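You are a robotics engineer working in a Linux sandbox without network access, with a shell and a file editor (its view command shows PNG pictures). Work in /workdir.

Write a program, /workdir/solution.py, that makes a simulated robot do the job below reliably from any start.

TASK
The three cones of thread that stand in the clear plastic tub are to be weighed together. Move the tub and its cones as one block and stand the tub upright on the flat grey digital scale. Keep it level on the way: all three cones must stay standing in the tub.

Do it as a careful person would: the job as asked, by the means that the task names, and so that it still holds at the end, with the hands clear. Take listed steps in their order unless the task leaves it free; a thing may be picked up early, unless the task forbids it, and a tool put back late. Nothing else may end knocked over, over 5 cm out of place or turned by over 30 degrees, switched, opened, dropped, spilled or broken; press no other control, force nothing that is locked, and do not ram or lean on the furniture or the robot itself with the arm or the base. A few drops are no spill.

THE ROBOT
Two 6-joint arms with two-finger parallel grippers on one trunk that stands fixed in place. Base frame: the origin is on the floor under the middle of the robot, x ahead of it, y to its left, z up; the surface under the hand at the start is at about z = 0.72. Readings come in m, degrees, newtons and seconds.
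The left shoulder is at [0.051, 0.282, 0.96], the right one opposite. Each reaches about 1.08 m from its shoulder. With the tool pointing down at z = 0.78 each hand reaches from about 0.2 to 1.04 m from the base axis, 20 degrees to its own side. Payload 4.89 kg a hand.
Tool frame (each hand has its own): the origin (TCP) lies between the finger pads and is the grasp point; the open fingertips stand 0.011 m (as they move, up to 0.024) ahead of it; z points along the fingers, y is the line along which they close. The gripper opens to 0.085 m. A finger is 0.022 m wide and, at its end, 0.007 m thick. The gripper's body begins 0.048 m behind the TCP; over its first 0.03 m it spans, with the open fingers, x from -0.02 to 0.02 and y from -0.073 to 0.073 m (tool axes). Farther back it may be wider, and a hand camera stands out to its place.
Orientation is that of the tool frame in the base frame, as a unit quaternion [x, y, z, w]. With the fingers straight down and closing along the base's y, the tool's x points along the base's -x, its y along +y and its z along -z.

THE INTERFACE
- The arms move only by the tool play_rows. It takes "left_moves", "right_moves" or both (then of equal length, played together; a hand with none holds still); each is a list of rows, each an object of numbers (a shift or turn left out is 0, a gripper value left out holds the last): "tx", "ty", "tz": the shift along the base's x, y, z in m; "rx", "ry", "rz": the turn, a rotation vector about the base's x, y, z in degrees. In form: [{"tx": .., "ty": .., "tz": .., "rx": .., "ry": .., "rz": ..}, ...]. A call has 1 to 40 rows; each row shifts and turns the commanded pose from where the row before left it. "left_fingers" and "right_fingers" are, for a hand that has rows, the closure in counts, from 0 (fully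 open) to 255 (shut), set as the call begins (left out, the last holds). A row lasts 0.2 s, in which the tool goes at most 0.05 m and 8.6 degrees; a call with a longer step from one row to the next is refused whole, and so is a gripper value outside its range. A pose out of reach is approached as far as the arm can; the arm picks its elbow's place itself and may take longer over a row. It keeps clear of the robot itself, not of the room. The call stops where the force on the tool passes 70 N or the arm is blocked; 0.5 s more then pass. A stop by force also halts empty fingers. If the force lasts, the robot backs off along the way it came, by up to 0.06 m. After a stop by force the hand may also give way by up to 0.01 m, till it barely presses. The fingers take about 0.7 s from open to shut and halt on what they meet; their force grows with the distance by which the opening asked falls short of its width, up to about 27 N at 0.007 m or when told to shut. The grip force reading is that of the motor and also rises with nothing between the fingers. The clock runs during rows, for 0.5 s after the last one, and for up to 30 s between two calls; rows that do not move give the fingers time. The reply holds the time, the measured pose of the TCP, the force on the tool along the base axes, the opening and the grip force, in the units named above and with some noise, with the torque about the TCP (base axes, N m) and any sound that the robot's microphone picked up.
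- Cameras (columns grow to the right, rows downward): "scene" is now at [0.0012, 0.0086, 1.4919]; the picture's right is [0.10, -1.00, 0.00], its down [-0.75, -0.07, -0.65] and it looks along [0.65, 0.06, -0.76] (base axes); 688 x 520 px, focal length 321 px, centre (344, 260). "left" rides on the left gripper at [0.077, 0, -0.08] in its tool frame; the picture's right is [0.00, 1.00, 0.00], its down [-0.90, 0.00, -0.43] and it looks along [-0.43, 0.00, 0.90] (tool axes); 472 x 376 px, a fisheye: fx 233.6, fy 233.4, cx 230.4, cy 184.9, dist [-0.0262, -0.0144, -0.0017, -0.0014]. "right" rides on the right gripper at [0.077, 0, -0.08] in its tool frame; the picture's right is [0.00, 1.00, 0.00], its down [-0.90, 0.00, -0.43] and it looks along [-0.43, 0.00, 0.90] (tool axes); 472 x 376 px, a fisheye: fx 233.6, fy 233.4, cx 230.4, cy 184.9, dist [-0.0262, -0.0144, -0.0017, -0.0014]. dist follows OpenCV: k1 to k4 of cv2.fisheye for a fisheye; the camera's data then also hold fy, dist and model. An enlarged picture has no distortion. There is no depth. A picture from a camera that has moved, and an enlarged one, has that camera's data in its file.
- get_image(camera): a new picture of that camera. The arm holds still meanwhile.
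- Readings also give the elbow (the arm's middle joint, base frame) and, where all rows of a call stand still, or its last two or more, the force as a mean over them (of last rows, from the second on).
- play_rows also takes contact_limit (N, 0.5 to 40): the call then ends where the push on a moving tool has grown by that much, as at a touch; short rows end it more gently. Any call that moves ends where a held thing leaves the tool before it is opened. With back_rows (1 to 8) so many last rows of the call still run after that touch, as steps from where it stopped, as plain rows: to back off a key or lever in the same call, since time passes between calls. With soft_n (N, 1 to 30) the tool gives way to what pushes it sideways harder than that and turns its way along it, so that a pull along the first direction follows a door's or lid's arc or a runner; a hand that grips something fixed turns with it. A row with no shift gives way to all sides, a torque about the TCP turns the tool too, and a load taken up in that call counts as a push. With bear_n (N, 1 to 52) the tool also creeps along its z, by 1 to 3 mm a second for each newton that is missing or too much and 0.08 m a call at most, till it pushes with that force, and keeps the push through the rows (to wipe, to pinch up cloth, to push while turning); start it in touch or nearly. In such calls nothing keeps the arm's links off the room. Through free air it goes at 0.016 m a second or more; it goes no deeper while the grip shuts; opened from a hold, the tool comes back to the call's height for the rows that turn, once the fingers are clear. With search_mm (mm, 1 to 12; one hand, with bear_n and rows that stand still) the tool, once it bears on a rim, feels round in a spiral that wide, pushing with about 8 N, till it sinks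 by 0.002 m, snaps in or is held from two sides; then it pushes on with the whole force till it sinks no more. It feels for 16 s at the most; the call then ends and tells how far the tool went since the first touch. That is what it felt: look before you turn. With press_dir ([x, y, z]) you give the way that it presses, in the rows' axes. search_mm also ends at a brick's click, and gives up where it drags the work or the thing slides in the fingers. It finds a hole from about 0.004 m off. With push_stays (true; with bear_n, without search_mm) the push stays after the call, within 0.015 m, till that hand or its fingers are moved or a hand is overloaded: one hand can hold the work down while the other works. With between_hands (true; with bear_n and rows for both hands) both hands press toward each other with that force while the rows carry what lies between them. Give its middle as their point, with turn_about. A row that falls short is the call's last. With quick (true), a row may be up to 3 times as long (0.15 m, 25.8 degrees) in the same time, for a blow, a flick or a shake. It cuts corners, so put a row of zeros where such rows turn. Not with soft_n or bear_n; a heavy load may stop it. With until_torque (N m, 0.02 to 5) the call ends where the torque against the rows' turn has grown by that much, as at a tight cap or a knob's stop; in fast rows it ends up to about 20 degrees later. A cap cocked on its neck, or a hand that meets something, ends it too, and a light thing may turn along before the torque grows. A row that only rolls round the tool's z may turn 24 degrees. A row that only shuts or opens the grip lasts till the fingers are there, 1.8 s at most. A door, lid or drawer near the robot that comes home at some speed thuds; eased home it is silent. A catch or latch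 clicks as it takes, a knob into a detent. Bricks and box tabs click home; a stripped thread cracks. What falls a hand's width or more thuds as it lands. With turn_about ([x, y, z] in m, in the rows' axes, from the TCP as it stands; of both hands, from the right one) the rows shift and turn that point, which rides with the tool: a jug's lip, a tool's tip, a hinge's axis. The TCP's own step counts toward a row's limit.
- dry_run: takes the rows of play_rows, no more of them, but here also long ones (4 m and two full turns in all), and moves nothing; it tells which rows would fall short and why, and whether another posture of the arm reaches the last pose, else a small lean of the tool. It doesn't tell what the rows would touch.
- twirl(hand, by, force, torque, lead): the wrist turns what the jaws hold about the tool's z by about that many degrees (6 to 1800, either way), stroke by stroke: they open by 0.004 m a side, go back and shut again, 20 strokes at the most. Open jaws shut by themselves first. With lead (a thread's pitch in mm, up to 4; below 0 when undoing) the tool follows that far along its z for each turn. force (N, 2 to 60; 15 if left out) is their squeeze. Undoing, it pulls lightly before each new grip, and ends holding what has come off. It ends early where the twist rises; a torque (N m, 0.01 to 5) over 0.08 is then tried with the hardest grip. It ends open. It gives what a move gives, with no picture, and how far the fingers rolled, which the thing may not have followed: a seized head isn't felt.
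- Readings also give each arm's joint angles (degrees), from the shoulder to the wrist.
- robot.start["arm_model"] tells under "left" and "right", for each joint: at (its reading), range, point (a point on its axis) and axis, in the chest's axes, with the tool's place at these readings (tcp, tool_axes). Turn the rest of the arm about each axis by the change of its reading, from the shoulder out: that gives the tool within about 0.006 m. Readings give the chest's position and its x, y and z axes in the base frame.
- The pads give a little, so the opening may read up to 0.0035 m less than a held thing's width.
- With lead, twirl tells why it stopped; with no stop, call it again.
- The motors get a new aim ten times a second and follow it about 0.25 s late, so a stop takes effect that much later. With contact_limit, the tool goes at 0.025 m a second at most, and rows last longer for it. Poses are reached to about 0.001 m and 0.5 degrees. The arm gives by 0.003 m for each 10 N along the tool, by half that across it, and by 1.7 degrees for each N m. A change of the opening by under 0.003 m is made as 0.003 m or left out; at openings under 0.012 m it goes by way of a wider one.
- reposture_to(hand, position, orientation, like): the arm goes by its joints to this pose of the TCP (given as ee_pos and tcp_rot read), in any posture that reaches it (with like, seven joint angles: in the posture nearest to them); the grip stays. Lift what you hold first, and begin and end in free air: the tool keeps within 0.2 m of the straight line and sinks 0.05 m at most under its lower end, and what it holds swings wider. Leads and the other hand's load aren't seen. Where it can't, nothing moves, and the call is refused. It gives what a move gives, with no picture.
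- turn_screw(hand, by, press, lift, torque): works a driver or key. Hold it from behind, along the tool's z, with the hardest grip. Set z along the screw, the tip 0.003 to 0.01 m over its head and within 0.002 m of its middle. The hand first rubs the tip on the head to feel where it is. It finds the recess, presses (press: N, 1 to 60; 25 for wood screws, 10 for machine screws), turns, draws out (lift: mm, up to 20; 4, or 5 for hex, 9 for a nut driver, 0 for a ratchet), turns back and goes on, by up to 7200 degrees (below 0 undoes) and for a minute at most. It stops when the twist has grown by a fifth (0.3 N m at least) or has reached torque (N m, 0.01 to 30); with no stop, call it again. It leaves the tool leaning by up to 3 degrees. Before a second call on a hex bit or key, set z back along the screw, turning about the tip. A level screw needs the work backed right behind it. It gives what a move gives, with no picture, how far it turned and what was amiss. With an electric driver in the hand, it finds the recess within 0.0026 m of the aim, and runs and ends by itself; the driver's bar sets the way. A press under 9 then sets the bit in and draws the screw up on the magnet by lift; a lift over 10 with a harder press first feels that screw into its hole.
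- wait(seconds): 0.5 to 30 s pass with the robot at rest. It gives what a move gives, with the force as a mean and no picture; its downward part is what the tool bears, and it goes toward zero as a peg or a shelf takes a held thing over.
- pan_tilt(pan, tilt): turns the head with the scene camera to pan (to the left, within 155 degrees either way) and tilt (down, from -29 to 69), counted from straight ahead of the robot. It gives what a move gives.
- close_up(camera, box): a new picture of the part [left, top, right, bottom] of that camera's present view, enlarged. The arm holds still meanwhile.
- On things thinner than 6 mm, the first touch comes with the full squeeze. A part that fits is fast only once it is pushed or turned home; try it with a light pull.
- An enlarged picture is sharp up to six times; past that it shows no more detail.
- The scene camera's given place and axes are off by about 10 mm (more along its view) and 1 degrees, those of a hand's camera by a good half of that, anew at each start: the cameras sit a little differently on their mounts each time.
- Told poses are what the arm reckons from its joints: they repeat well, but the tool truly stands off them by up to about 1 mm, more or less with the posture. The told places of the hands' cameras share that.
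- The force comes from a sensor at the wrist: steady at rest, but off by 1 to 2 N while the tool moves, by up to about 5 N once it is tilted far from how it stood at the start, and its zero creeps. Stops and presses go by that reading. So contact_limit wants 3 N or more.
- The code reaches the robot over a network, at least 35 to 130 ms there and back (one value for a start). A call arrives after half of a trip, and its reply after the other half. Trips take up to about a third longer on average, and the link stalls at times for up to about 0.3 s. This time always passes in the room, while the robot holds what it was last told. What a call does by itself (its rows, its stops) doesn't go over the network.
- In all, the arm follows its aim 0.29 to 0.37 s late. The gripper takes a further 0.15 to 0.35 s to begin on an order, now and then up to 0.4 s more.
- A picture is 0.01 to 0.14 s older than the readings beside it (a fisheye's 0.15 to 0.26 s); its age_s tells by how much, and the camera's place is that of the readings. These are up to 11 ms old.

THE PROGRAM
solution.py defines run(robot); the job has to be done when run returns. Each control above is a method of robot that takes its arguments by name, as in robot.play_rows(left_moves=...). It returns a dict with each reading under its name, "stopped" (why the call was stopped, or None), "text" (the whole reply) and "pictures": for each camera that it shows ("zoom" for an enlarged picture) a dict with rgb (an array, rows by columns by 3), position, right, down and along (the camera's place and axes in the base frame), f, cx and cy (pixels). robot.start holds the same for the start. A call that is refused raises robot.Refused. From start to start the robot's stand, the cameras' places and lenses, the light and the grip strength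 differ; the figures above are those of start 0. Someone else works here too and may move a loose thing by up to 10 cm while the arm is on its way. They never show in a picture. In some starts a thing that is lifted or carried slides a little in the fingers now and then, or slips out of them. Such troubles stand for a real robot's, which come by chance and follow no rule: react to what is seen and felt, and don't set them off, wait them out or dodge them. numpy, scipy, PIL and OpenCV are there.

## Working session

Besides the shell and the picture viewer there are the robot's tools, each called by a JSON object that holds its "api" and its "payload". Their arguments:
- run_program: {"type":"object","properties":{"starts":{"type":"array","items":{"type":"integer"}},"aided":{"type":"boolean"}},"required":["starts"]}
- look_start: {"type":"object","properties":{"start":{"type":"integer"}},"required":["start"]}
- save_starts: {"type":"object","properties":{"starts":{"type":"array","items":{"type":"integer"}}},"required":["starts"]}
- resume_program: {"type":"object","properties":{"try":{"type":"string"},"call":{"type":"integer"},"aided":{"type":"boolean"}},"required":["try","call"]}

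Start 0 reads:
time_s: 0.0
left_ee_pos: [0.5769, 0.2533, 1.0339]
left_tcp_rot: [0.0, 1.0, 0.0, 0.0]
left_force: [0.0, 0.0, 0.0]
left_wrist_torque: [0.0, 0.0, 0.0]
left_opening: 0.0853
left_gripper_force: 0.1
left_joint angles: [3.6, 6.6, 0.0, 99.1, 105.7, 90.0, 3.6]
left_elbow: [0.1081, 0.4099, 1.3821]
right_ee_pos: [0.618, -0.2271, 0.9965]
right_tcp_rot: [0.0, 1.0, 0.0, 0.0]
right_force: [0.0, 0.0, 0.0]
right_wrist_torque: [0.0, 0.0, 0.0]
right_opening: 0.0853
right_gripper_force: 0.0
right_joint angles: [6.0, 14.5, 0.0, 95.3, 109.8, 90.0, 6.0]
right_elbow: [0.1649, -0.402, 1.3719]
chest position: [0.0001, 0.0002, 0.96]
chest axes: [[1.0, 0.0, 0.0], [0.0, 1.0, 0.0], [0.0, 0.0, 1.0]]
head pan, tilt: [5.6, 49.2]
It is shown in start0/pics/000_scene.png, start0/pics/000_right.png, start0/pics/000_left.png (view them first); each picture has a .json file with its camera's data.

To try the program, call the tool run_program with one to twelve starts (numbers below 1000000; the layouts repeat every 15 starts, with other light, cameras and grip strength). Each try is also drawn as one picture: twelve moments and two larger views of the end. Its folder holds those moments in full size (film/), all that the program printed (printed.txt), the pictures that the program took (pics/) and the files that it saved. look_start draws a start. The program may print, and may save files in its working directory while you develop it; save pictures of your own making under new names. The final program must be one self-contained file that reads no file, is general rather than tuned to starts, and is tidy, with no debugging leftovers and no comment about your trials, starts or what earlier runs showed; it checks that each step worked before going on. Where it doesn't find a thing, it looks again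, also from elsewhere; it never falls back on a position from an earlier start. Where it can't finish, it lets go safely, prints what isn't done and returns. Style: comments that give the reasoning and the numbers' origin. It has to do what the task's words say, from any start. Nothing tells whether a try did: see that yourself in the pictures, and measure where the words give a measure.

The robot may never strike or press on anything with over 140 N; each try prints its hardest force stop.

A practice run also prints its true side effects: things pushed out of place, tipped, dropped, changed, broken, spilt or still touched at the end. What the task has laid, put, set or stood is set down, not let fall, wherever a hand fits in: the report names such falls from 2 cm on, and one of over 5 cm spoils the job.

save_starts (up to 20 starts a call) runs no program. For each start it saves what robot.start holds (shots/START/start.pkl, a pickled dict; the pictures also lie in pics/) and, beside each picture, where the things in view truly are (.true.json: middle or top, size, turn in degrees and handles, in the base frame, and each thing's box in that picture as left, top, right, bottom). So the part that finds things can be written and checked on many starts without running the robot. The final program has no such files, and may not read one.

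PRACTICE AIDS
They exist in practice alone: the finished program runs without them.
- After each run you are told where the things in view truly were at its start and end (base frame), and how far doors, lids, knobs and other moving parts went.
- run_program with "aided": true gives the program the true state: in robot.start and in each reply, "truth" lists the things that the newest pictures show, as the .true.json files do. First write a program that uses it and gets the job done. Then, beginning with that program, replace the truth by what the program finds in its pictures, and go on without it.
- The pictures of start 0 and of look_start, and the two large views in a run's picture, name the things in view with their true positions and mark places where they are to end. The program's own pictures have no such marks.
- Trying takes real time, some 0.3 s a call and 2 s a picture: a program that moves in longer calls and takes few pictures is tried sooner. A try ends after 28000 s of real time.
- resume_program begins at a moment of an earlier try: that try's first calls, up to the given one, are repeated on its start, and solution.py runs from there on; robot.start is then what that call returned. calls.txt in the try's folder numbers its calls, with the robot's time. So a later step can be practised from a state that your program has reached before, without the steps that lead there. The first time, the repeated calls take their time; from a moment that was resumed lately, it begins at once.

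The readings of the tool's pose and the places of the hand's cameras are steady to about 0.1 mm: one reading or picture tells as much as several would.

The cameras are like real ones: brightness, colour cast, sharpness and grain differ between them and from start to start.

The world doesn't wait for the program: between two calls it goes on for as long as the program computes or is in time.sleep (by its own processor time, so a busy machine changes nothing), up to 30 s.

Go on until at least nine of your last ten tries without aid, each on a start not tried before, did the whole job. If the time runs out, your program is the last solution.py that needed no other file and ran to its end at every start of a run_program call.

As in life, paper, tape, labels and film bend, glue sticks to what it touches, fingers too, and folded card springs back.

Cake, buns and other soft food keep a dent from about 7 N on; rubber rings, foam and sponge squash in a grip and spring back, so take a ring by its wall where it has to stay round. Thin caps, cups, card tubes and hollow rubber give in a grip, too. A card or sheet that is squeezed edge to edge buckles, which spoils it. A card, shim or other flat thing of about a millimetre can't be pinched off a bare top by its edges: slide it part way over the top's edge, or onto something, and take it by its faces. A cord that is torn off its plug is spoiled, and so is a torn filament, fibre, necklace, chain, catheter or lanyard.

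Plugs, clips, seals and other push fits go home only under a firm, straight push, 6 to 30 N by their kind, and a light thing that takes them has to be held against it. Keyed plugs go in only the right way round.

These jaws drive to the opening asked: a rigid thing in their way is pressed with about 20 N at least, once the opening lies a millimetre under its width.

```bash
cd /workdir; ls -laR . | head -50; cat start0/pics/*.json; nproc; python3 -V
```

```text
.:
total 16
drwxr-xr-x  4 agent agent 4096 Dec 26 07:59 .
drwxr-xr-x 22 root  root  4096 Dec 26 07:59 ..
drwxr-xr-x  2 agent agent 4096 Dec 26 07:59 pics
drwxr-xr-x  3 agent agent 4096 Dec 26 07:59 start0

./pics:
total 8
drwxr-xr-x 2 agent agent 4096 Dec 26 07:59 .
drwxr-xr-x 4 agent agent 4096 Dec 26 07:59 ..

./start0:
total 12
drwxr-xr-x 3 agent agent 4096 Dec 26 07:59 .
drwxr-xr-x 4 agent agent 4096 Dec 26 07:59 ..
drwxr-xr-x 2 agent agent 4096 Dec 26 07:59 pics

./start0/pics:
total 1016
drwxr-xr-x 2 agent agent   4096 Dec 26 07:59 .
drwxr-xr-x 3 agent agent   4096 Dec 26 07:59 ..
-rw-r--r-- 1 agent agent    275 Jan  1  1970 000_left.json
-rw-r--r-- 1 agent agent 266842 Jan  1  1970 000_left.png
-rw-r--r-- 1 agent agent    276 Jan  1  1970 000_right.json
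-rw-r--r-- 1 agent agent 230719 Jan  1  1970 000_right.png
-rw-r--r-- 1 agent agent    198 Jan  1  1970 000_scene.json
-rw-r--r-- 1 agent agent 514936 Jan  1  1970 000_scene.png
{"position": [0.4992, 0.2543, 1.1144], "right": [-0.0009, 1.0, -0.0001], "down": [0.9022, 0.0009, 0.4312], "along": [0.4312, 0.0003, -0.9022], "f": 233.6, "cx": 230.4, "cy": 184.9, "fy": 233.4, "dist": [-0.0262, -0.0144, -0.0017, -0.0014], "model": "fisheye", "age_s": 0.195}{"position": [0.5415, -0.2268, 1.0766], "right": [-0.0006, 1.0, -0.0002], "down": [0.9022, 0.0006, 0.4314], "along": [0.4314, 0.0001, -0.9022], "f": 233.6, "cx": 230.4, "cy": 184.9, "fy": 233.4, "dist": [-0.0262, -0.0144, -0.0017, -0.0014], "model": "fisheye", "age_s": 0.233}{"position": [0.0012, 0.0086, 1.4919], "right": [0.0984, -0.9952, 0.0], "down": [-0.7528, -0.0744, -0.6541], "along": [0.6509, 0.0643, -0.7564], "f": 320.9, "cx": 344.0, "cy": 260.0, "age_s": 0.108}2
Python 3.13.15
```

View /workdir/start0/pics/000_scene.png

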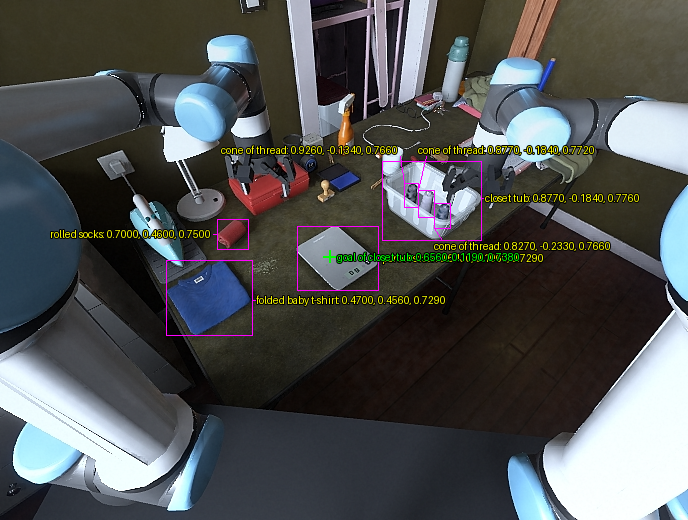

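View /workdir/start0/pics/000_right.png

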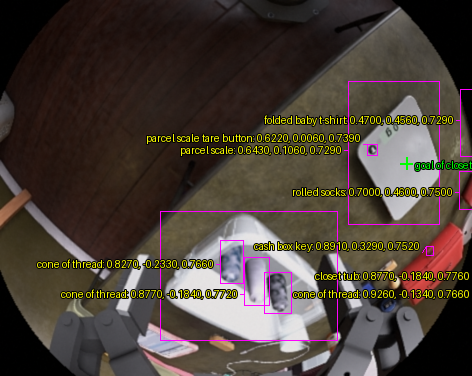

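View /workdir/start0/pics/000_left.png

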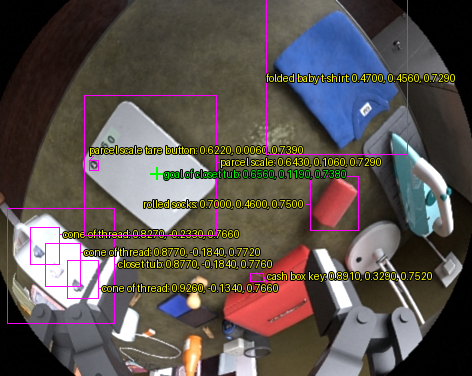

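{"api": "save_starts", "payload": {"starts": [0,1,2,3,4,5,6,7,8,9,10,11,12,13,14]}}

```text
shots/0: start.pkl, pics/000_scene.true.json, pics/000_right.true.json, pics/000_left.true.json
shots/1: start.pkl, pics/000_scene.true.json, pics/000_right.true.json, pics/000_left.true.json
shots/2: start.pkl, pics/000_scene.true.json, pics/000_right.true.json, pics/000_left.true.json
shots/3: start.pkl, pics/000_scene.true.json, pics/000_right.true.json, pics/000_left.true.json
shots/4: start.pkl, pics/000_scene.true.json, pics/000_right.true.json, pics/000_left.true.json
shots/5: start.pkl, pics/000_scene.true.json, pics/000_right.true.json, pics/000_left.true.json
shots/6: start.pkl, pics/000_scene.true.json, pics/000_right.true.json, pics/000_left.true.json
shots/7: start.pkl, pics/000_scene.true.json, pics/000_right.true.json, pics/000_left.true.json
shots/8: start.pkl, pics/000_scene.true.json, pics/000_right.true.json, pics/000_left.true.json
shots/9: start.pkl, pics/000_scene.true.json, pics/000_right.true.json, pics/000_left.true.json
shots/10: start.pkl, pics/000_scene.true.json, pics/000_right.true.json, pics/000_left.true.json
shots/11: start.pkl, pics/000_scene.true.json, pics/000_right.true.json, pics/000_left.true.json
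shots/12: start.pkl, pics/000_scene.true.json, pics/000_right.true.json, pics/000_left.true.json
shots/13: start.pkl, pics/000_scene.true.json, pics/000_right.true.json, pics/000_left.true.json
shots/14: start.pkl, pics/000_scene.true.json, pics/000_right.true.json, pics/000_left.true.json
```

```bash
cd /workdir; ls shots/0 shots/0/pics; cat shots/0/pics/000_scene.true.json; echo; python3 -c "
import pickle
d=pickle.load(open('shots/0/start.pkl','rb'))
for k,v in d.items():
    if k=='pictures':
        for c,p in v.items(): print(c,{a:(b if a!='rgb' else b.shape) for a,b in p.items()})
    else: print(k,repr(v))
"; pip list 2>/dev/null
```

```text
shots/0:
pics
start.pkl

shots/0/pics:
000_left.json
000_left.png
000_left.true.json
000_right.json
000_right.png
000_right.true.json
000_scene.json
000_scene.png
000_scene.true.json
{"time_s": 0.0, "things": [{"name": "closet tub", "centre": [0.877, -0.184, 0.776], "size": [0.291, 0.211, 0.112], "yaw": 45.0, "tilt": 0, "foot_top_z": [0.72, 0.832], "box": [382, 161, 481, 240]}, {"name": "parcel scale pan", "top": [0.656, 0.119, 0.738], "size": [0.146, 0.14], "yaw": -45.0}, {"name": "cone of thread", "centre": [0.827, -0.233, 0.766], "size": [0.044, 0.044, 0.085], "yaw": -45.0, "tilt": 0, "foot_top_z": [0.724, 0.809], "box": [434, 203, 450, 228]}, {"name": "parcel scale", "centre": [0.643, 0.106, 0.729], "size": [0.17, 0.22, 0.018], "yaw": -45.0, "tilt": 0, "foot_top_z": [0.72, 0.738], "box": [297, 226, 378, 290]}, {"name": "parcel scale tare button", "centre": [0.622, 0.006, 0.739], "handles": [[0.622, 0.006, 0.741]], "moves": "slides", "axis": [0.0, 0.0, -1.0], "now": -0.0, "shut_open": [0.0, 0.002]}, {"name": "cone of thread", "centre": [0.877, -0.184, 0.772], "size": [0.044, 0.044, 0.097], "yaw": -45.0, "tilt": 0, "foot_top_z":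 [0.724, 0.821], "box": [418, 190, 434, 217]}, {"name": "rolled socks", "centre": [0.7, 0.46, 0.75], "size": [0.085, 0.07, 0.059], "yaw": -25.0, "tilt": 0, "foot_top_z": [0.72, 0.779], "box": [217, 219, 248, 249]}, {"name": "folded baby t-shirt", "centre": [0.47, 0.456, 0.729], "size": [0.186, 0.206, 0.018], "yaw": -44.0, "tilt": 0, "foot_top_z": [0.719, 0.739], "box": [166, 260, 252, 335]}, {"name": "cone of thread", "centre": [0.926, -0.134, 0.766], "size": [0.044, 0.044, 0.085], "yaw": -45.0, "tilt": 0, "foot_top_z": [0.724, 0.809], "box": [404, 183, 418, 207]}, {"name": "cash box key", "centre": [0.891, 0.329, 0.752], "handles": [[0.881, 0.315, 0.753]], "moves": "turns", "axis": [-0.71, -0.71, 0.0], "pivot": [0.895, 0.33, 0.753], "now": 90.0, "shut_open": [0.0, 90.0]}]}
stopped None
text 'time_s: 0.0\nleft_ee_pos: [0.5769, 0.2533, 1.0339]\nleft_tcp_rot: [0.0, 1.0, 0.0, 0.0]\nleft_force: [0.0, 0.0, 0.0]\nleft_wrist_torque: [0.0, 0.0, 0.0]\nleft_opening: 0.0853\nleft_gripper_force: 0.1\nleft_joint angles: [3.6, 6.6, 0.0, 99.1, 105.7, 90.0, 3.6]\nleft_elbow: [0.1081, 0.4099, 1.3821]\nright_ee_pos: [0.618, -0.2271, 0.9965]\nright_tcp_rot: [0.0, 1.0, 0.0, 0.0]\nright_force: [0.0, 0.0, 0.0]\nright_wrist_torque: [0.0, 0.0, 0.0]\nright_opening: 0.0853\nright_gripper_force: 0.0\nright_joint angles: [6.0, 14.5, 0.0, 95.3, 109.8, 90.0, 6.0]\nright_elbow: [0.1649, -0.402, 1.3719]\nchest position: [0.0001, 0.0002, 0.96]\nchest axes: [[1.0, 0.0, 0.0], [0.0, 1.0, 0.0], [0.0, 0.0, 1.0]]\nhead pan, tilt: [5.6, 49.2]'
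time_s 0.0
left_ee_pos [0.5769, 0.2533, 1.0339]
left_tcp_rot [0.0, 1.0, 0.0, 0.0]
left_force [0.0, 0.0, 0.0]
left_wrist_torque [0.0, 0.0, 0.0]
left_opening 0.0853
left_gripper_force 0.1
left_joint angles [3.6, 6.6, 0.0, 99.1, 105.7, 90.0, 3.6]
left_elbow [0.1081, 0.4099, 1.3821]
right_ee_pos [0.618, -0.2271, 0.9965]
right_tcp_rot [0.0, 1.0, 0.0, 0.0]
right_force [0.0, 0.0, 0.0]
right_wrist_torque [0.0, 0.0, 0.0]
right_opening 0.0853
right_gripper_force 0.0
right_joint angles [6.0, 14.5, 0.0, 95.3, 109.8, 90.0, 6.0]
right_elbow [0.1649, -0.402, 1.3719]
chest position [0.0001, 0.0002, 0.96]
chest axes [[1.0, 0.0, 0.0], [0.0, 1.0, 0.0], [0.0, 0.0, 1.0]]
head pan, tilt [5.6, 49.2]
scene {'position': array([1.2000e-03, 8.6000e-03, 1.4919e+00]), 'right': array([ 0.0984, -0.9952,  0.    ]), 'down': array([-0.7528, -0.0744, -0.6541]), 'along': array([ 0.6509,  0.0643, -0.7564]), 'f': 320.9, 'cx': 344.0, 'cy': 260.0, 'age_s': 0.108, 'rgb': (520, 688, 3)}
right {'position': array([ 0.5415, -0.2268,  1.0766]), 'right': array([-6.e-04,  1.e+00, -2.e-04]), 'down': array([9.022e-01, 6.000e-04, 4.314e-01]), 'along': array([ 4.314e-01,  1.000e-04, -9.022e-01]), 'f': 233.6, 'cx': 230.4, 'cy': 184.9, 'fy': 233.4, 'dist': array([-0.0262, -0.0144, -0.0017, -0.0014]), 'model': 'fisheye', 'age_s': 0.233, 'rgb': (376, 472, 3)}
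left {'position': array([0.4992, 0.2543, 1.1144]), 'right': array([-9.e-04,  1.e+00, -1.e-04]), 'down': array([9.022e-01, 9.000e-04, 4.312e-01]), 'along': array([ 4.312e-01,  3.000e-04, -9.022e-01]), 'f': 233.6, 'cx': 230.4, 'cy': 184.9, 'fy': 233.4, 'dist': array([-0.0262, -0.0144, -0.0017, -0.0014]), 'model': 'fisheye', 'age_s': 0.195, 'rgb': (376, 472, 3)}
arm_model {'left': {'at': [3.59, 6.61, 0.0, 99.11, 105.73, 90.01, 3.6], 'range': [[-170.0, 170.0], [-95.0, 112.0], [0.0, 0.0], [2.0, 164.0], [-66.0, 273.0], [-170.0, 170.0], [-175.0, 175.0]], 'point': [[0.06, 0.42, 0.0], [0.0514, 0.2823, 0.0], [0.0514, 0.2823, 0.0], [0.1084, 0.4099, 0.4222], [0.485, 0.3863, 0.316], [0.4771, 0.2596, 0.316], [0.5769, 0.2533, 0.216]], 'axis': [[0.0, 0.0, -1.0], [0.0627, 0.998, 0.0], [0.0, 0.0, 0.0], [0.0627, 0.998, 0.0], [-0.0627, -0.998, 0.0], [0.998, -0.0627, 0.0001], [-0.0001, -0.0002, 1.0]], 'slides': [False, False, False, False, False, False, False], 'tcp': [0.5769, 0.2533, 0.0739], 'tool_axes': [[-1.0, -0.0002, -0.0001], [-0.0002, 1.0, 0.0002], [0.0001, 0.0002, -1.0]]}, 'right': {'at': [5.95, 14.47, 0.0, 95.34, 109.81, 90.01, 5.95], 'range': [[-170.0, 170.0], [-95.0, 112.0], [0.0, 0.0], [2.0, 164.0], [-66.0, 273.0], [-170.0, 170.0], [-175.0, 175.0]], 'point': [[0.06, -0.42, 0.0], [0.0457, -0.2827, 0.0], [0.0457, -0.2827, 0.0], [0.1649, -0.402, 0.4115], [0.5317, -0.3638, 0.2786], [0.5185, -0.2375, 0.2786], [0.618, -0.2271, 0.1786]], 'axis': [[0.0, 0.0, 1.0], [-0.1037, 0.9946, 0.0], [0.0, 0.0, 0.0], [-0.1037, 0.9946, 0.0], [0.1037, -0.9946, 0.0], [-0.9946, -0.1037, 0.0], [0.0, -0.0001, -1.0]], 'slides': [False, False, False, False, False, False, False], 'tcp': [0.618, -0.2271, 0.0366], 'tool_axes': [[-1.0, 0.0, 0.0], [0.0, 1.0, -0.0001], [0.0, -0.0001, -1.0]]}}
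```

```bash
cd /workdir; python3 -c "
import json,pickle
for s in range(15):
    d=pickle.load(open(f'shots/{s}/start.pkl','rb'))
    print('---',s,d['left_ee_pos'],d['right_ee_pos'],d['left_tcp_rot'],d['head pan, tilt'],d['chest position'],d['pictures']['scene']['position'],d['pictures']['scene']['f'])
    T={}
    for c in ['scene','left','right']:
        for t in json.load(open(f'shots/{s}/pics/000_{c}.true.json'))['things']:
            T[(t['name'],tuple(t.get('centre',t.get('top'))))]=t
    for k,t in sorted(T.items()):
        print('  ',t['name'],t.get('centre',t.get('top')),t.get('size'),t.get('yaw'),t.get('foot_top_z'))
"
python3 -c "
from PIL import Image
for k in range(4):
    W=Image.new('RGB',(688*2,520*2))
    for i in range(4):
        s=k*4+i
        if s<15: W.paste(Image.open(f'shots/{s}/pics/000_scene.png'),(688*(i%2),520*(i//2)))
    W.save(f'pics/sc{k}.png')
"
```

```text
--- 0 [0.5769, 0.2533, 1.0339] [0.618, -0.2271, 0.9965] [0.0, 1.0, 0.0, 0.0] [5.6, 49.2] [0.0001, 0.0002, 0.96] [1.2000e-03 8.6000e-03 1.4919e+00] 320.9
   cash box key [0.891, 0.329, 0.752] None None None
   closet tub [0.877, -0.184, 0.776] [0.291, 0.211, 0.112] 45.0 [0.72, 0.832]
   cone of thread [0.827, -0.233, 0.766] [0.044, 0.044, 0.085] -45.0 [0.724, 0.809]
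   cone of thread [0.877, -0.184, 0.772] [0.044, 0.044, 0.097] -45.0 [0.724, 0.821]
   cone of thread [0.926, -0.134, 0.766] [0.044, 0.044, 0.085] -45.0 [0.724, 0.809]
   folded baby t-shirt [0.47, 0.456, 0.729] [0.186, 0.206, 0.018] -44.0 [0.719, 0.739]
   parcel scale [0.643, 0.106, 0.729] [0.17, 0.22, 0.018] -45.0 [0.72, 0.738]
   parcel scale pan [0.656, 0.119, 0.738] [0.146, 0.14] -45.0 None
   parcel scale tare button [0.622, 0.006, 0.739] None None None
   rolled socks [0.7, 0.46, 0.75] [0.085, 0.07, 0.059] -25.0 [0.72, 0.779]
--- 1 [0.6035, 0.3288, 0.9695] [0.6025, -0.2531, 1.0075] [0.0, 1.0, 0.0, 0.0] [3.4, 33.1] [0.0, 0.0001, 0.96] [0.0155 0.0061 1.5186] 273.5
   cash box key [0.962, 0.399, 0.752] None None None
   closet tub [0.948, -0.113, 0.776] [0.291, 0.211, 0.112] 45.0 [0.72, 0.832]
   cone of thread [0.898, -0.163, 0.766] [0.044, 0.044, 0.085] -45.0 [0.724, 0.809]
   cone of thread [0.948, -0.113, 0.772] [0.044, 0.044, 0.097] -45.0 [0.724, 0.821]
   folded baby t-shirt [0.541, 0.527, 0.729] [0.186, 0.206, 0.018] -44.0 [0.719, 0.739]
   parcel scale [0.714, 0.177, 0.729] [0.17, 0.22, 0.018] -45.0 [0.72, 0.738]
   parcel scale pan [0.727, 0.19, 0.738] [0.146, 0.14] -45.0 None
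   parcel scale tare button [0.692, 0.077, 0.739] None None None
   rolled socks [0.771, 0.53, 0.75] [0.085, 0.07, 0.059] -25.0 [0.72, 0.779]
--- 2 [0.5307, 0.1807, 1.002] [0.5775, -0.2711, 1.0646] [0.0, 1.0, 0.0, 0.0] [-10.2, 54.1] [0.0001, -0.0001, 0.9599] [-0.0054 -0.0144  1.4845] 267.2
   closet tub [0.912, -0.148, 0.776] [0.291, 0.211, 0.112] 45.0 [0.72, 0.832]
   cone of thread [0.863, -0.198, 0.766] [0.044, 0.044, 0.085] -45.0 [0.724, 0.809]
   folded baby t-shirt [0.506, 0.491, 0.729] [0.186, 0.206, 0.018] -44.0 [0.719, 0.739]
   parcel scale [0.679, 0.141, 0.729] [0.17, 0.22, 0.018] -45.0 [0.72, 0.738]
   parcel scale pan [0.692, 0.154, 0.738] [0.146, 0.14] -45.0 None
   parcel scale tare button [0.657, 0.042, 0.739] None None None
--- 3 [0.6786, 0.1981, 0.9869] [0.5714, -0.2471, 1.0154] [0.0, 1.0, 0.0, 0.001] [3.4, 47.6] [-0.0001, 0.0001, 0.9601] [0.0032 0.0053 1.4942] 267.5
   battery desk lamp [0.785, 0.559, 0.948] [0.17, 0.374, 0.456] -45.0 [0.72, 1.176]
   cash box [0.955, 0.389, 0.746] [0.25, 0.168, 0.053] -45.0 [0.72, 0.773]
   cash box key [0.891, 0.329, 0.752] None None None
   cash box lid [0.953, 0.387, 0.796] None None None
   closet tub [0.877, -0.184, 0.776] [0.291, 0.211, 0.112] 45.0 [0.72, 0.832]
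   cone of thread [0.827, -0.233, 0.766] [0.044, 0.044, 0.085] -45.0 [0.724, 0.809]
   cone of thread [0.877, -0.184, 0.772] [0.044, 0.044, 0.097] -45.0 [0.724, 0.821]
   folded baby t-shirt [0.47, 0.456, 0.729] [0.186, 0.206, 0.018] -44.0 [0.719, 0.739]
   ink pad [1.035, 0.116, 0.728] [0.11, 0.072, 0.016] -45.0 [0.72, 0.736]
   parcel scale [0.643, 0.106, 0.729] [0.17, 0.22, 0.018] -45.0 [0.72, 0.738]
   parcel scale pan [0.656, 0.119, 0.738] [0.146, 0.14] -45.0 None
   parcel scale tare button [0.622, 0.006, 0.739] None None None
   rolled socks [0.7, 0.46, 0.75] [0.085, 0.07, 0.059] -25.0 [0.72, 0.779]
   rubber stamp [0.94, 0.177, 0.759] [0.062, 0.032, 0.078] -40.0 [0.72, 0.798]
--- 4 [0.511, 0.2299, 0.9934] [0.5359, -0.1643, 0.9869] [-0.001, 1.0, 0.0, 0.0] [-7.4, 39.3] [0.0001, -0.0001, 0.96] [ 0.0104 -0.0126  1.5078] 316.2
   closet tub [0.948, -0.113, 0.776] [0.291, 0.211, 0.112] 45.0 [0.72, 0.832]
   cone of thread [0.898, -0.162, 0.766] [0.044, 0.044, 0.085] -45.0 [0.724, 0.809]
   folded baby t-shirt [0.541, 0.527, 0.729] [0.186, 0.206, 0.018] -44.0 [0.719, 0.739]
   parcel scale [0.714, 0.177, 0.729] [0.17, 0.22, 0.018] -45.0 [0.72, 0.738]
   parcel scale pan [0.727, 0.19, 0.738] [0.146, 0.14] -45.0 None
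   parcel scale tare button [0.692, 0.077, 0.739] None None None
--- 5 [0.5985, 0.2604, 1.0379] [0.6525, -0.3313, 1.0364] [0.0, 1.0, 0.0, 0.0] [-7.4, 54.1] [-0.0002, -0.0, 0.9599] [-0.0048 -0.0105  1.4845] 300.0
   cash box key [0.926, 0.364, 0.752] None None None
   closet tub [0.912, -0.148, 0.776] [0.291, 0.211, 0.112] 45.0 [0.72, 0.832]
   cone of thread [0.863, -0.198, 0.766] [0.044, 0.044, 0.085] -45.0 [0.724, 0.809]
   cone of thread [0.912, -0.148, 0.772] [0.044, 0.044, 0.097] -45.0 [0.724, 0.821]
   folded baby t-shirt [0.506, 0.491, 0.729] [0.186, 0.206, 0.018] -44.0 [0.719, 0.739]
   parcel scale [0.679, 0.141, 0.729] [0.17, 0.22, 0.018] -45.0 [0.72, 0.738]
   parcel scale pan [0.692, 0.154, 0.738] [0.146, 0.14] -45.0 None
   parcel scale tare button [0.657, 0.042, 0.739] None None None
   rolled socks [0.735, 0.495, 0.75] [0.085, 0.07, 0.059] -25.0 [0.72, 0.779]
--- 6 [0.5331, 0.1722, 1.0242] [0.558, -0.2141, 1.0246] [0.0, 1.0, 0.001, -0.001] [5.0, 44.3] [0.0001, -0.0001, 0.9601] [0.0064 0.0082 1.4996] 278.5
   closet tub [0.877, -0.184, 0.776] [0.291, 0.211, 0.112] 45.0 [0.72, 0.832]
   cone of thread [0.827, -0.233, 0.766] [0.044, 0.044, 0.085] -45.0 [0.724, 0.809]
   cone of thread [0.877, -0.184, 0.772] [0.044, 0.044, 0.097] -45.0 [0.724, 0.821]
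   folded baby t-shirt [0.47, 0.456, 0.729] [0.186, 0.206, 0.018] -44.0 [0.719, 0.739]
   parcel scale [0.643, 0.106, 0.729] [0.17, 0.22, 0.018] -45.0 [0.72, 0.738]
   parcel scale pan [0.656, 0.119, 0.738] [0.146, 0.14] -45.0 None
   parcel scale tare button [0.622, 0.006, 0.739] None None None
   rolled socks [0.7, 0.46, 0.75] [0.085, 0.07, 0.059] -25.0 [0.72, 0.779]
--- 7 [0.6543, 0.322, 0.9986] [0.7071, -0.2282, 0.983] [0.0, 1.0, 0.0, 0.001] [-11.8, 33.1] [-0.0, -0.0001, 0.96] [ 0.0136 -0.0209  1.5186] 278.9
   battery desk lamp [0.856, 0.63, 0.948] [0.17, 0.374, 0.456] -45.0 [0.72, 1.176]
   cash box key [0.962, 0.399, 0.752] None None None
   cash box lid [1.024, 0.458, 0.796] None None None
   closet tub [0.948, -0.113, 0.776] [0.291, 0.211, 0.112] 45.0 [0.72, 0.832]
   cone of thread [0.898, -0.163, 0.766] [0.044, 0.044, 0.085] -45.0 [0.724, 0.809]
   cone of thread [0.948, -0.113, 0.772] [0.044, 0.044, 0.097] -45.0 [0.724, 0.821]
   cone of thread [0.997, -0.064, 0.766] [0.044, 0.044, 0.085] -45.0 [0.724, 0.809]
   folded baby t-shirt [0.541, 0.527, 0.729] [0.186, 0.206, 0.018] -44.0 [0.719, 0.739]
   parcel scale [0.714, 0.177, 0.729] [0.17, 0.22, 0.018] -45.0 [0.72, 0.738]
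   parcel scale pan [0.727, 0.19, 0.738] [0.146, 0.14] -45.0 None
   parcel scale tare button [0.692, 0.077, 0.739] None None None
   rolled socks [0.771, 0.53, 0.75] [0.085, 0.07, 0.059] -25.0 [0.72, 0.779]
   rubber stamp [1.011, 0.247, 0.759] [0.062, 0.032, 0.078] -40.0 [0.72, 0.798]
--- 8 [0.5832, 0.2269, 1.0103] [0.5228, -0.2017, 0.9562] [-0.001, 1.0, 0.0, 0.0] [9.4, 43.1] [-0.0002, 0.0, 0.96] [0.0065 0.0153 1.5014] 259.9
   closet tub [0.912, -0.148, 0.776] [0.291, 0.211, 0.112] 45.0 [0.72, 0.832]
   cone of thread [0.863, -0.198, 0.766] [0.044, 0.044, 0.085] -45.0 [0.724, 0.809]
   cone of thread [0.912, -0.148, 0.772] [0.044, 0.044, 0.097] -45.0 [0.724, 0.821]
   folded baby t-shirt [0.505, 0.492, 0.729] [0.186, 0.206, 0.018] -44.0 [0.719, 0.739]
   parcel scale [0.679, 0.142, 0.729] [0.17, 0.22, 0.018] -45.0 [0.72, 0.738]
   parcel scale pan [0.691, 0.154, 0.738] [0.146, 0.14] -45.0 None
   parcel scale tare button [0.657, 0.042, 0.739] None None None
   rolled socks [0.735, 0.495, 0.75] [0.085, 0.07, 0.059] -25.0 [0.72, 0.779]
--- 9 [0.5336, 0.1715, 0.982] [0.6881, -0.339, 1.0373] [0.0, 1.0, 0.0, 0.0] [-11.5, 42.1] [-0.0001, 0.0001, 0.9597] [ 0.0069 -0.0189  1.5031] 278.1
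   closet tub [0.877, -0.184, 0.776] [0.291, 0.211, 0.112] 45.0 [0.72, 0.832]
   cone of thread [0.827, -0.233, 0.766] [0.044, 0.044, 0.085] -45.0 [0.724, 0.809]
   cone of thread [0.877, -0.184, 0.772] [0.044, 0.044, 0.097] -45.0 [0.724, 0.821]
   cone of thread [0.926, -0.134, 0.766] [0.044, 0.044, 0.085] -45.0 [0.724, 0.809]
   folded baby t-shirt [0.47, 0.456, 0.729] [0.186, 0.206, 0.018] -44.0 [0.719, 0.739]
   parcel scale [0.643, 0.106, 0.729] [0.17, 0.22, 0.018] -45.0 [0.72, 0.738]
   parcel scale pan [0.656, 0.119, 0.738] [0.146, 0.14] -45.0 None
   parcel scale tare button [0.622, 0.006, 0.739] None None None
   rolled socks [0.7, 0.46, 0.75] [0.085, 0.07, 0.059] -25.0 [0.72, 0.779]
--- 10 [0.5578, 0.3092, 0.9971] [0.6337, -0.2353, 0.9726] [0.0, 1.0, 0.0, 0.0] [-4.6, 43.6] [-0.0, -0.0, 0.9599] [ 0.0071 -0.0075  1.5007] 277.6
   closet tub [0.948, -0.113, 0.776] [0.291, 0.211, 0.112] 45.0 [0.72, 0.832]
   cone of thread [0.898, -0.163, 0.766] [0.044, 0.044, 0.085] -45.0 [0.724, 0.809]
   cone of thread [0.948, -0.113, 0.772] [0.044, 0.044, 0.097] -45.0 [0.724, 0.821]
   folded baby t-shirt [0.541, 0.527, 0.729] [0.186, 0.206, 0.018] -44.0 [0.719, 0.739]
   parcel scale [0.714, 0.177, 0.729] [0.17, 0.22, 0.018] -45.0 [0.72, 0.738]
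   parcel scale pan [0.727, 0.19, 0.738] [0.146, 0.14] -45.0 None
   parcel scale tare button [0.692, 0.077, 0.739] None None None
   rolled socks [0.771, 0.53, 0.75] [0.085, 0.07, 0.059] -25.0 [0.72, 0.779]
--- 11 [0.6991, 0.3144, 0.9792] [0.5631, -0.2944, 0.9562] [0.0, 1.0, 0.0, 0.0] [-0.2, 52.9] [0.0001, -0.0, 0.9599] [-2.6000e-03 -3.0000e-04  1.4863e+00] 267.9
   battery desk lamp [0.821, 0.594, 0.948] [0.17, 0.374, 0.456] -45.0 [0.72, 1.176]
   battery desk lamp switch [0.905, 0.612, 0.742] None None None
   cash box [0.99, 0.424, 0.746] [0.25, 0.168, 0.053] -45.0 [0.72, 0.773]
   cash box key [0.926, 0.364, 0.752] None None None
   cash box lid [0.988, 0.422, 0.796] None None None
   closet tub [0.912, -0.148, 0.776] [0.291, 0.211, 0.112] 45.0 [0.72, 0.832]
   cone of thread [0.863, -0.198, 0.766] [0.044, 0.044, 0.085] -45.0 [0.724, 0.809]
   cone of thread [0.912, -0.148, 0.772] [0.044, 0.044, 0.097] -45.0 [0.724, 0.821]
   folded baby t-shirt [0.506, 0.491, 0.729] [0.186, 0.206, 0.018] -44.0 [0.719, 0.739]
   iron heat dial [0.7, 0.714, 0.81] None None None
   parcel scale [0.679, 0.141, 0.729] [0.17, 0.22, 0.018] -45.0 [0.72, 0.738]
   parcel scale pan [0.692, 0.154, 0.738] [0.146, 0.14] -45.0 None
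   parcel scale tare button [0.657, 0.042, 0.739] None None None
   rolled socks [0.735, 0.495, 0.75] [0.085, 0.07, 0.059] -25.0 [0.72, 0.779]
   rubber stamp [0.976, 0.212, 0.759] [0.062, 0.032, 0.078] -40.0 [0.72, 0.798]
--- 12 [0.7168, 0.3523, 0.9865] [0.6392, -0.2917, 0.9695] [0.001, 1.0, 0.001, 0.0] [12.0, 37.7] [-0.0001, 0.0001, 0.96] [0.0103 0.0205 1.5105] 256.4
   battery desk lamp [0.821, 0.594, 0.948] [0.17, 0.374, 0.456] -45.0 [0.72, 1.176]
   battery desk lamp switch [0.905, 0.612, 0.742] None None None
   cash box [0.99, 0.424, 0.746] [0.25, 0.168, 0.053] -45.0 [0.72, 0.773]
   cash box key [0.926, 0.364, 0.752] None None None
   cash box lid [0.988, 0.422, 0.796] None None None
   closet tub [0.912, -0.148, 0.776] [0.291, 0.211, 0.112] 45.0 [0.72, 0.832]
   cone of thread [0.863, -0.198, 0.766] [0.044, 0.044, 0.085] -45.0 [0.724, 0.809]
   cone of thread [0.912, -0.148, 0.772] [0.044, 0.044, 0.097] -45.0 [0.724, 0.821]
   folded baby t-shirt [0.506, 0.491, 0.729] [0.186, 0.206, 0.018] -44.0 [0.719, 0.739]
   iron [0.69, 0.704, 0.807] [0.28, 0.115, 0.151] 45.0 [0.731, 0.882]
   iron heat dial [0.7, 0.714, 0.81] None None None
   parcel scale [0.679, 0.141, 0.729] [0.17, 0.22, 0.018] -45.0 [0.72, 0.738]
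   parcel scale pan [0.692, 0.154, 0.738] [0.146, 0.14] -45.0 None
   parcel scale tare button [0.657, 0.042, 0.739] None None None
   rolled socks [0.735, 0.495, 0.75] [0.085, 0.07, 0.059] -25.0 [0.72, 0.779]
   rubber stamp [0.976, 0.212, 0.759] [0.062, 0.032, 0.078] -40.0 [0.72, 0.798]
--- 13 [0.5916, 0.2808, 1.0369] [0.6622, -0.3454, 1.0504] [-0.001, 1.0, -0.001, 0.0] [12.7, 37.0] [0.0001, 0.0001, 0.96] [0.0105 0.0218 1.5118] 261.4
   cash box key [0.926, 0.364, 0.752] None None None
   closet tub [0.912, -0.148, 0.776] [0.291, 0.211, 0.112] 45.0 [0.72, 0.832]
   cone of thread [0.863, -0.198, 0.766] [0.044, 0.044, 0.085] -45.0 [0.724, 0.809]
   cone of thread [0.912, -0.148, 0.772] [0.044, 0.044, 0.097] -45.0 [0.724, 0.821]
   folded baby t-shirt [0.506, 0.491, 0.729] [0.186, 0.206, 0.018] -44.0 [0.719, 0.739]
   parcel scale [0.679, 0.141, 0.729] [0.17, 0.22, 0.018] -45.0 [0.72, 0.738]
   parcel scale pan [0.692, 0.154, 0.738] [0.146, 0.14] -45.0 None
   parcel scale tare button [0.657, 0.042, 0.739] None None None
   rolled socks [0.735, 0.495, 0.75] [0.085, 0.07, 0.059] -25.0 [0.72, 0.779]
--- 14 [0.6364, 0.3345, 1.0625] [0.5492, -0.2611, 0.9631] [0.001, 1.0, -0.001, 0.001] [-2.1, 46.7] [0.0001, -0.0001, 0.9599] [ 0.0042 -0.0032  1.4956] 318.1
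   battery desk lamp [0.821, 0.594, 0.948] [0.17, 0.374, 0.456] -45.0 [0.72, 1.176]
   cash box key [0.926, 0.364, 0.752] None None None
   cash box lid [0.988, 0.422, 0.796] None None None
   closet tub [0.912, -0.148, 0.776] [0.291, 0.211, 0.112] 45.0 [0.72, 0.832]
   cone of thread [0.863, -0.198, 0.766] [0.044, 0.044, 0.085] -45.0 [0.724, 0.809]
   cone of thread [0.912, -0.148, 0.772] [0.044, 0.044, 0.097] -45.0 [0.724, 0.821]
   folded baby t-shirt [0.506, 0.491, 0.729] [0.186, 0.206, 0.018] -44.0 [0.719, 0.739]
   parcel scale [0.679, 0.141, 0.729] [0.17, 0.22, 0.018] -45.0 [0.72, 0.738]
   parcel scale pan [0.692, 0.154, 0.738] [0.146, 0.14] -45.0 None
   parcel scale tare button [0.657, 0.042, 0.739] None None None
   rolled socks [0.735, 0.495, 0.75] [0.085, 0.07, 0.059] -25.0 [0.72, 0.779]
```

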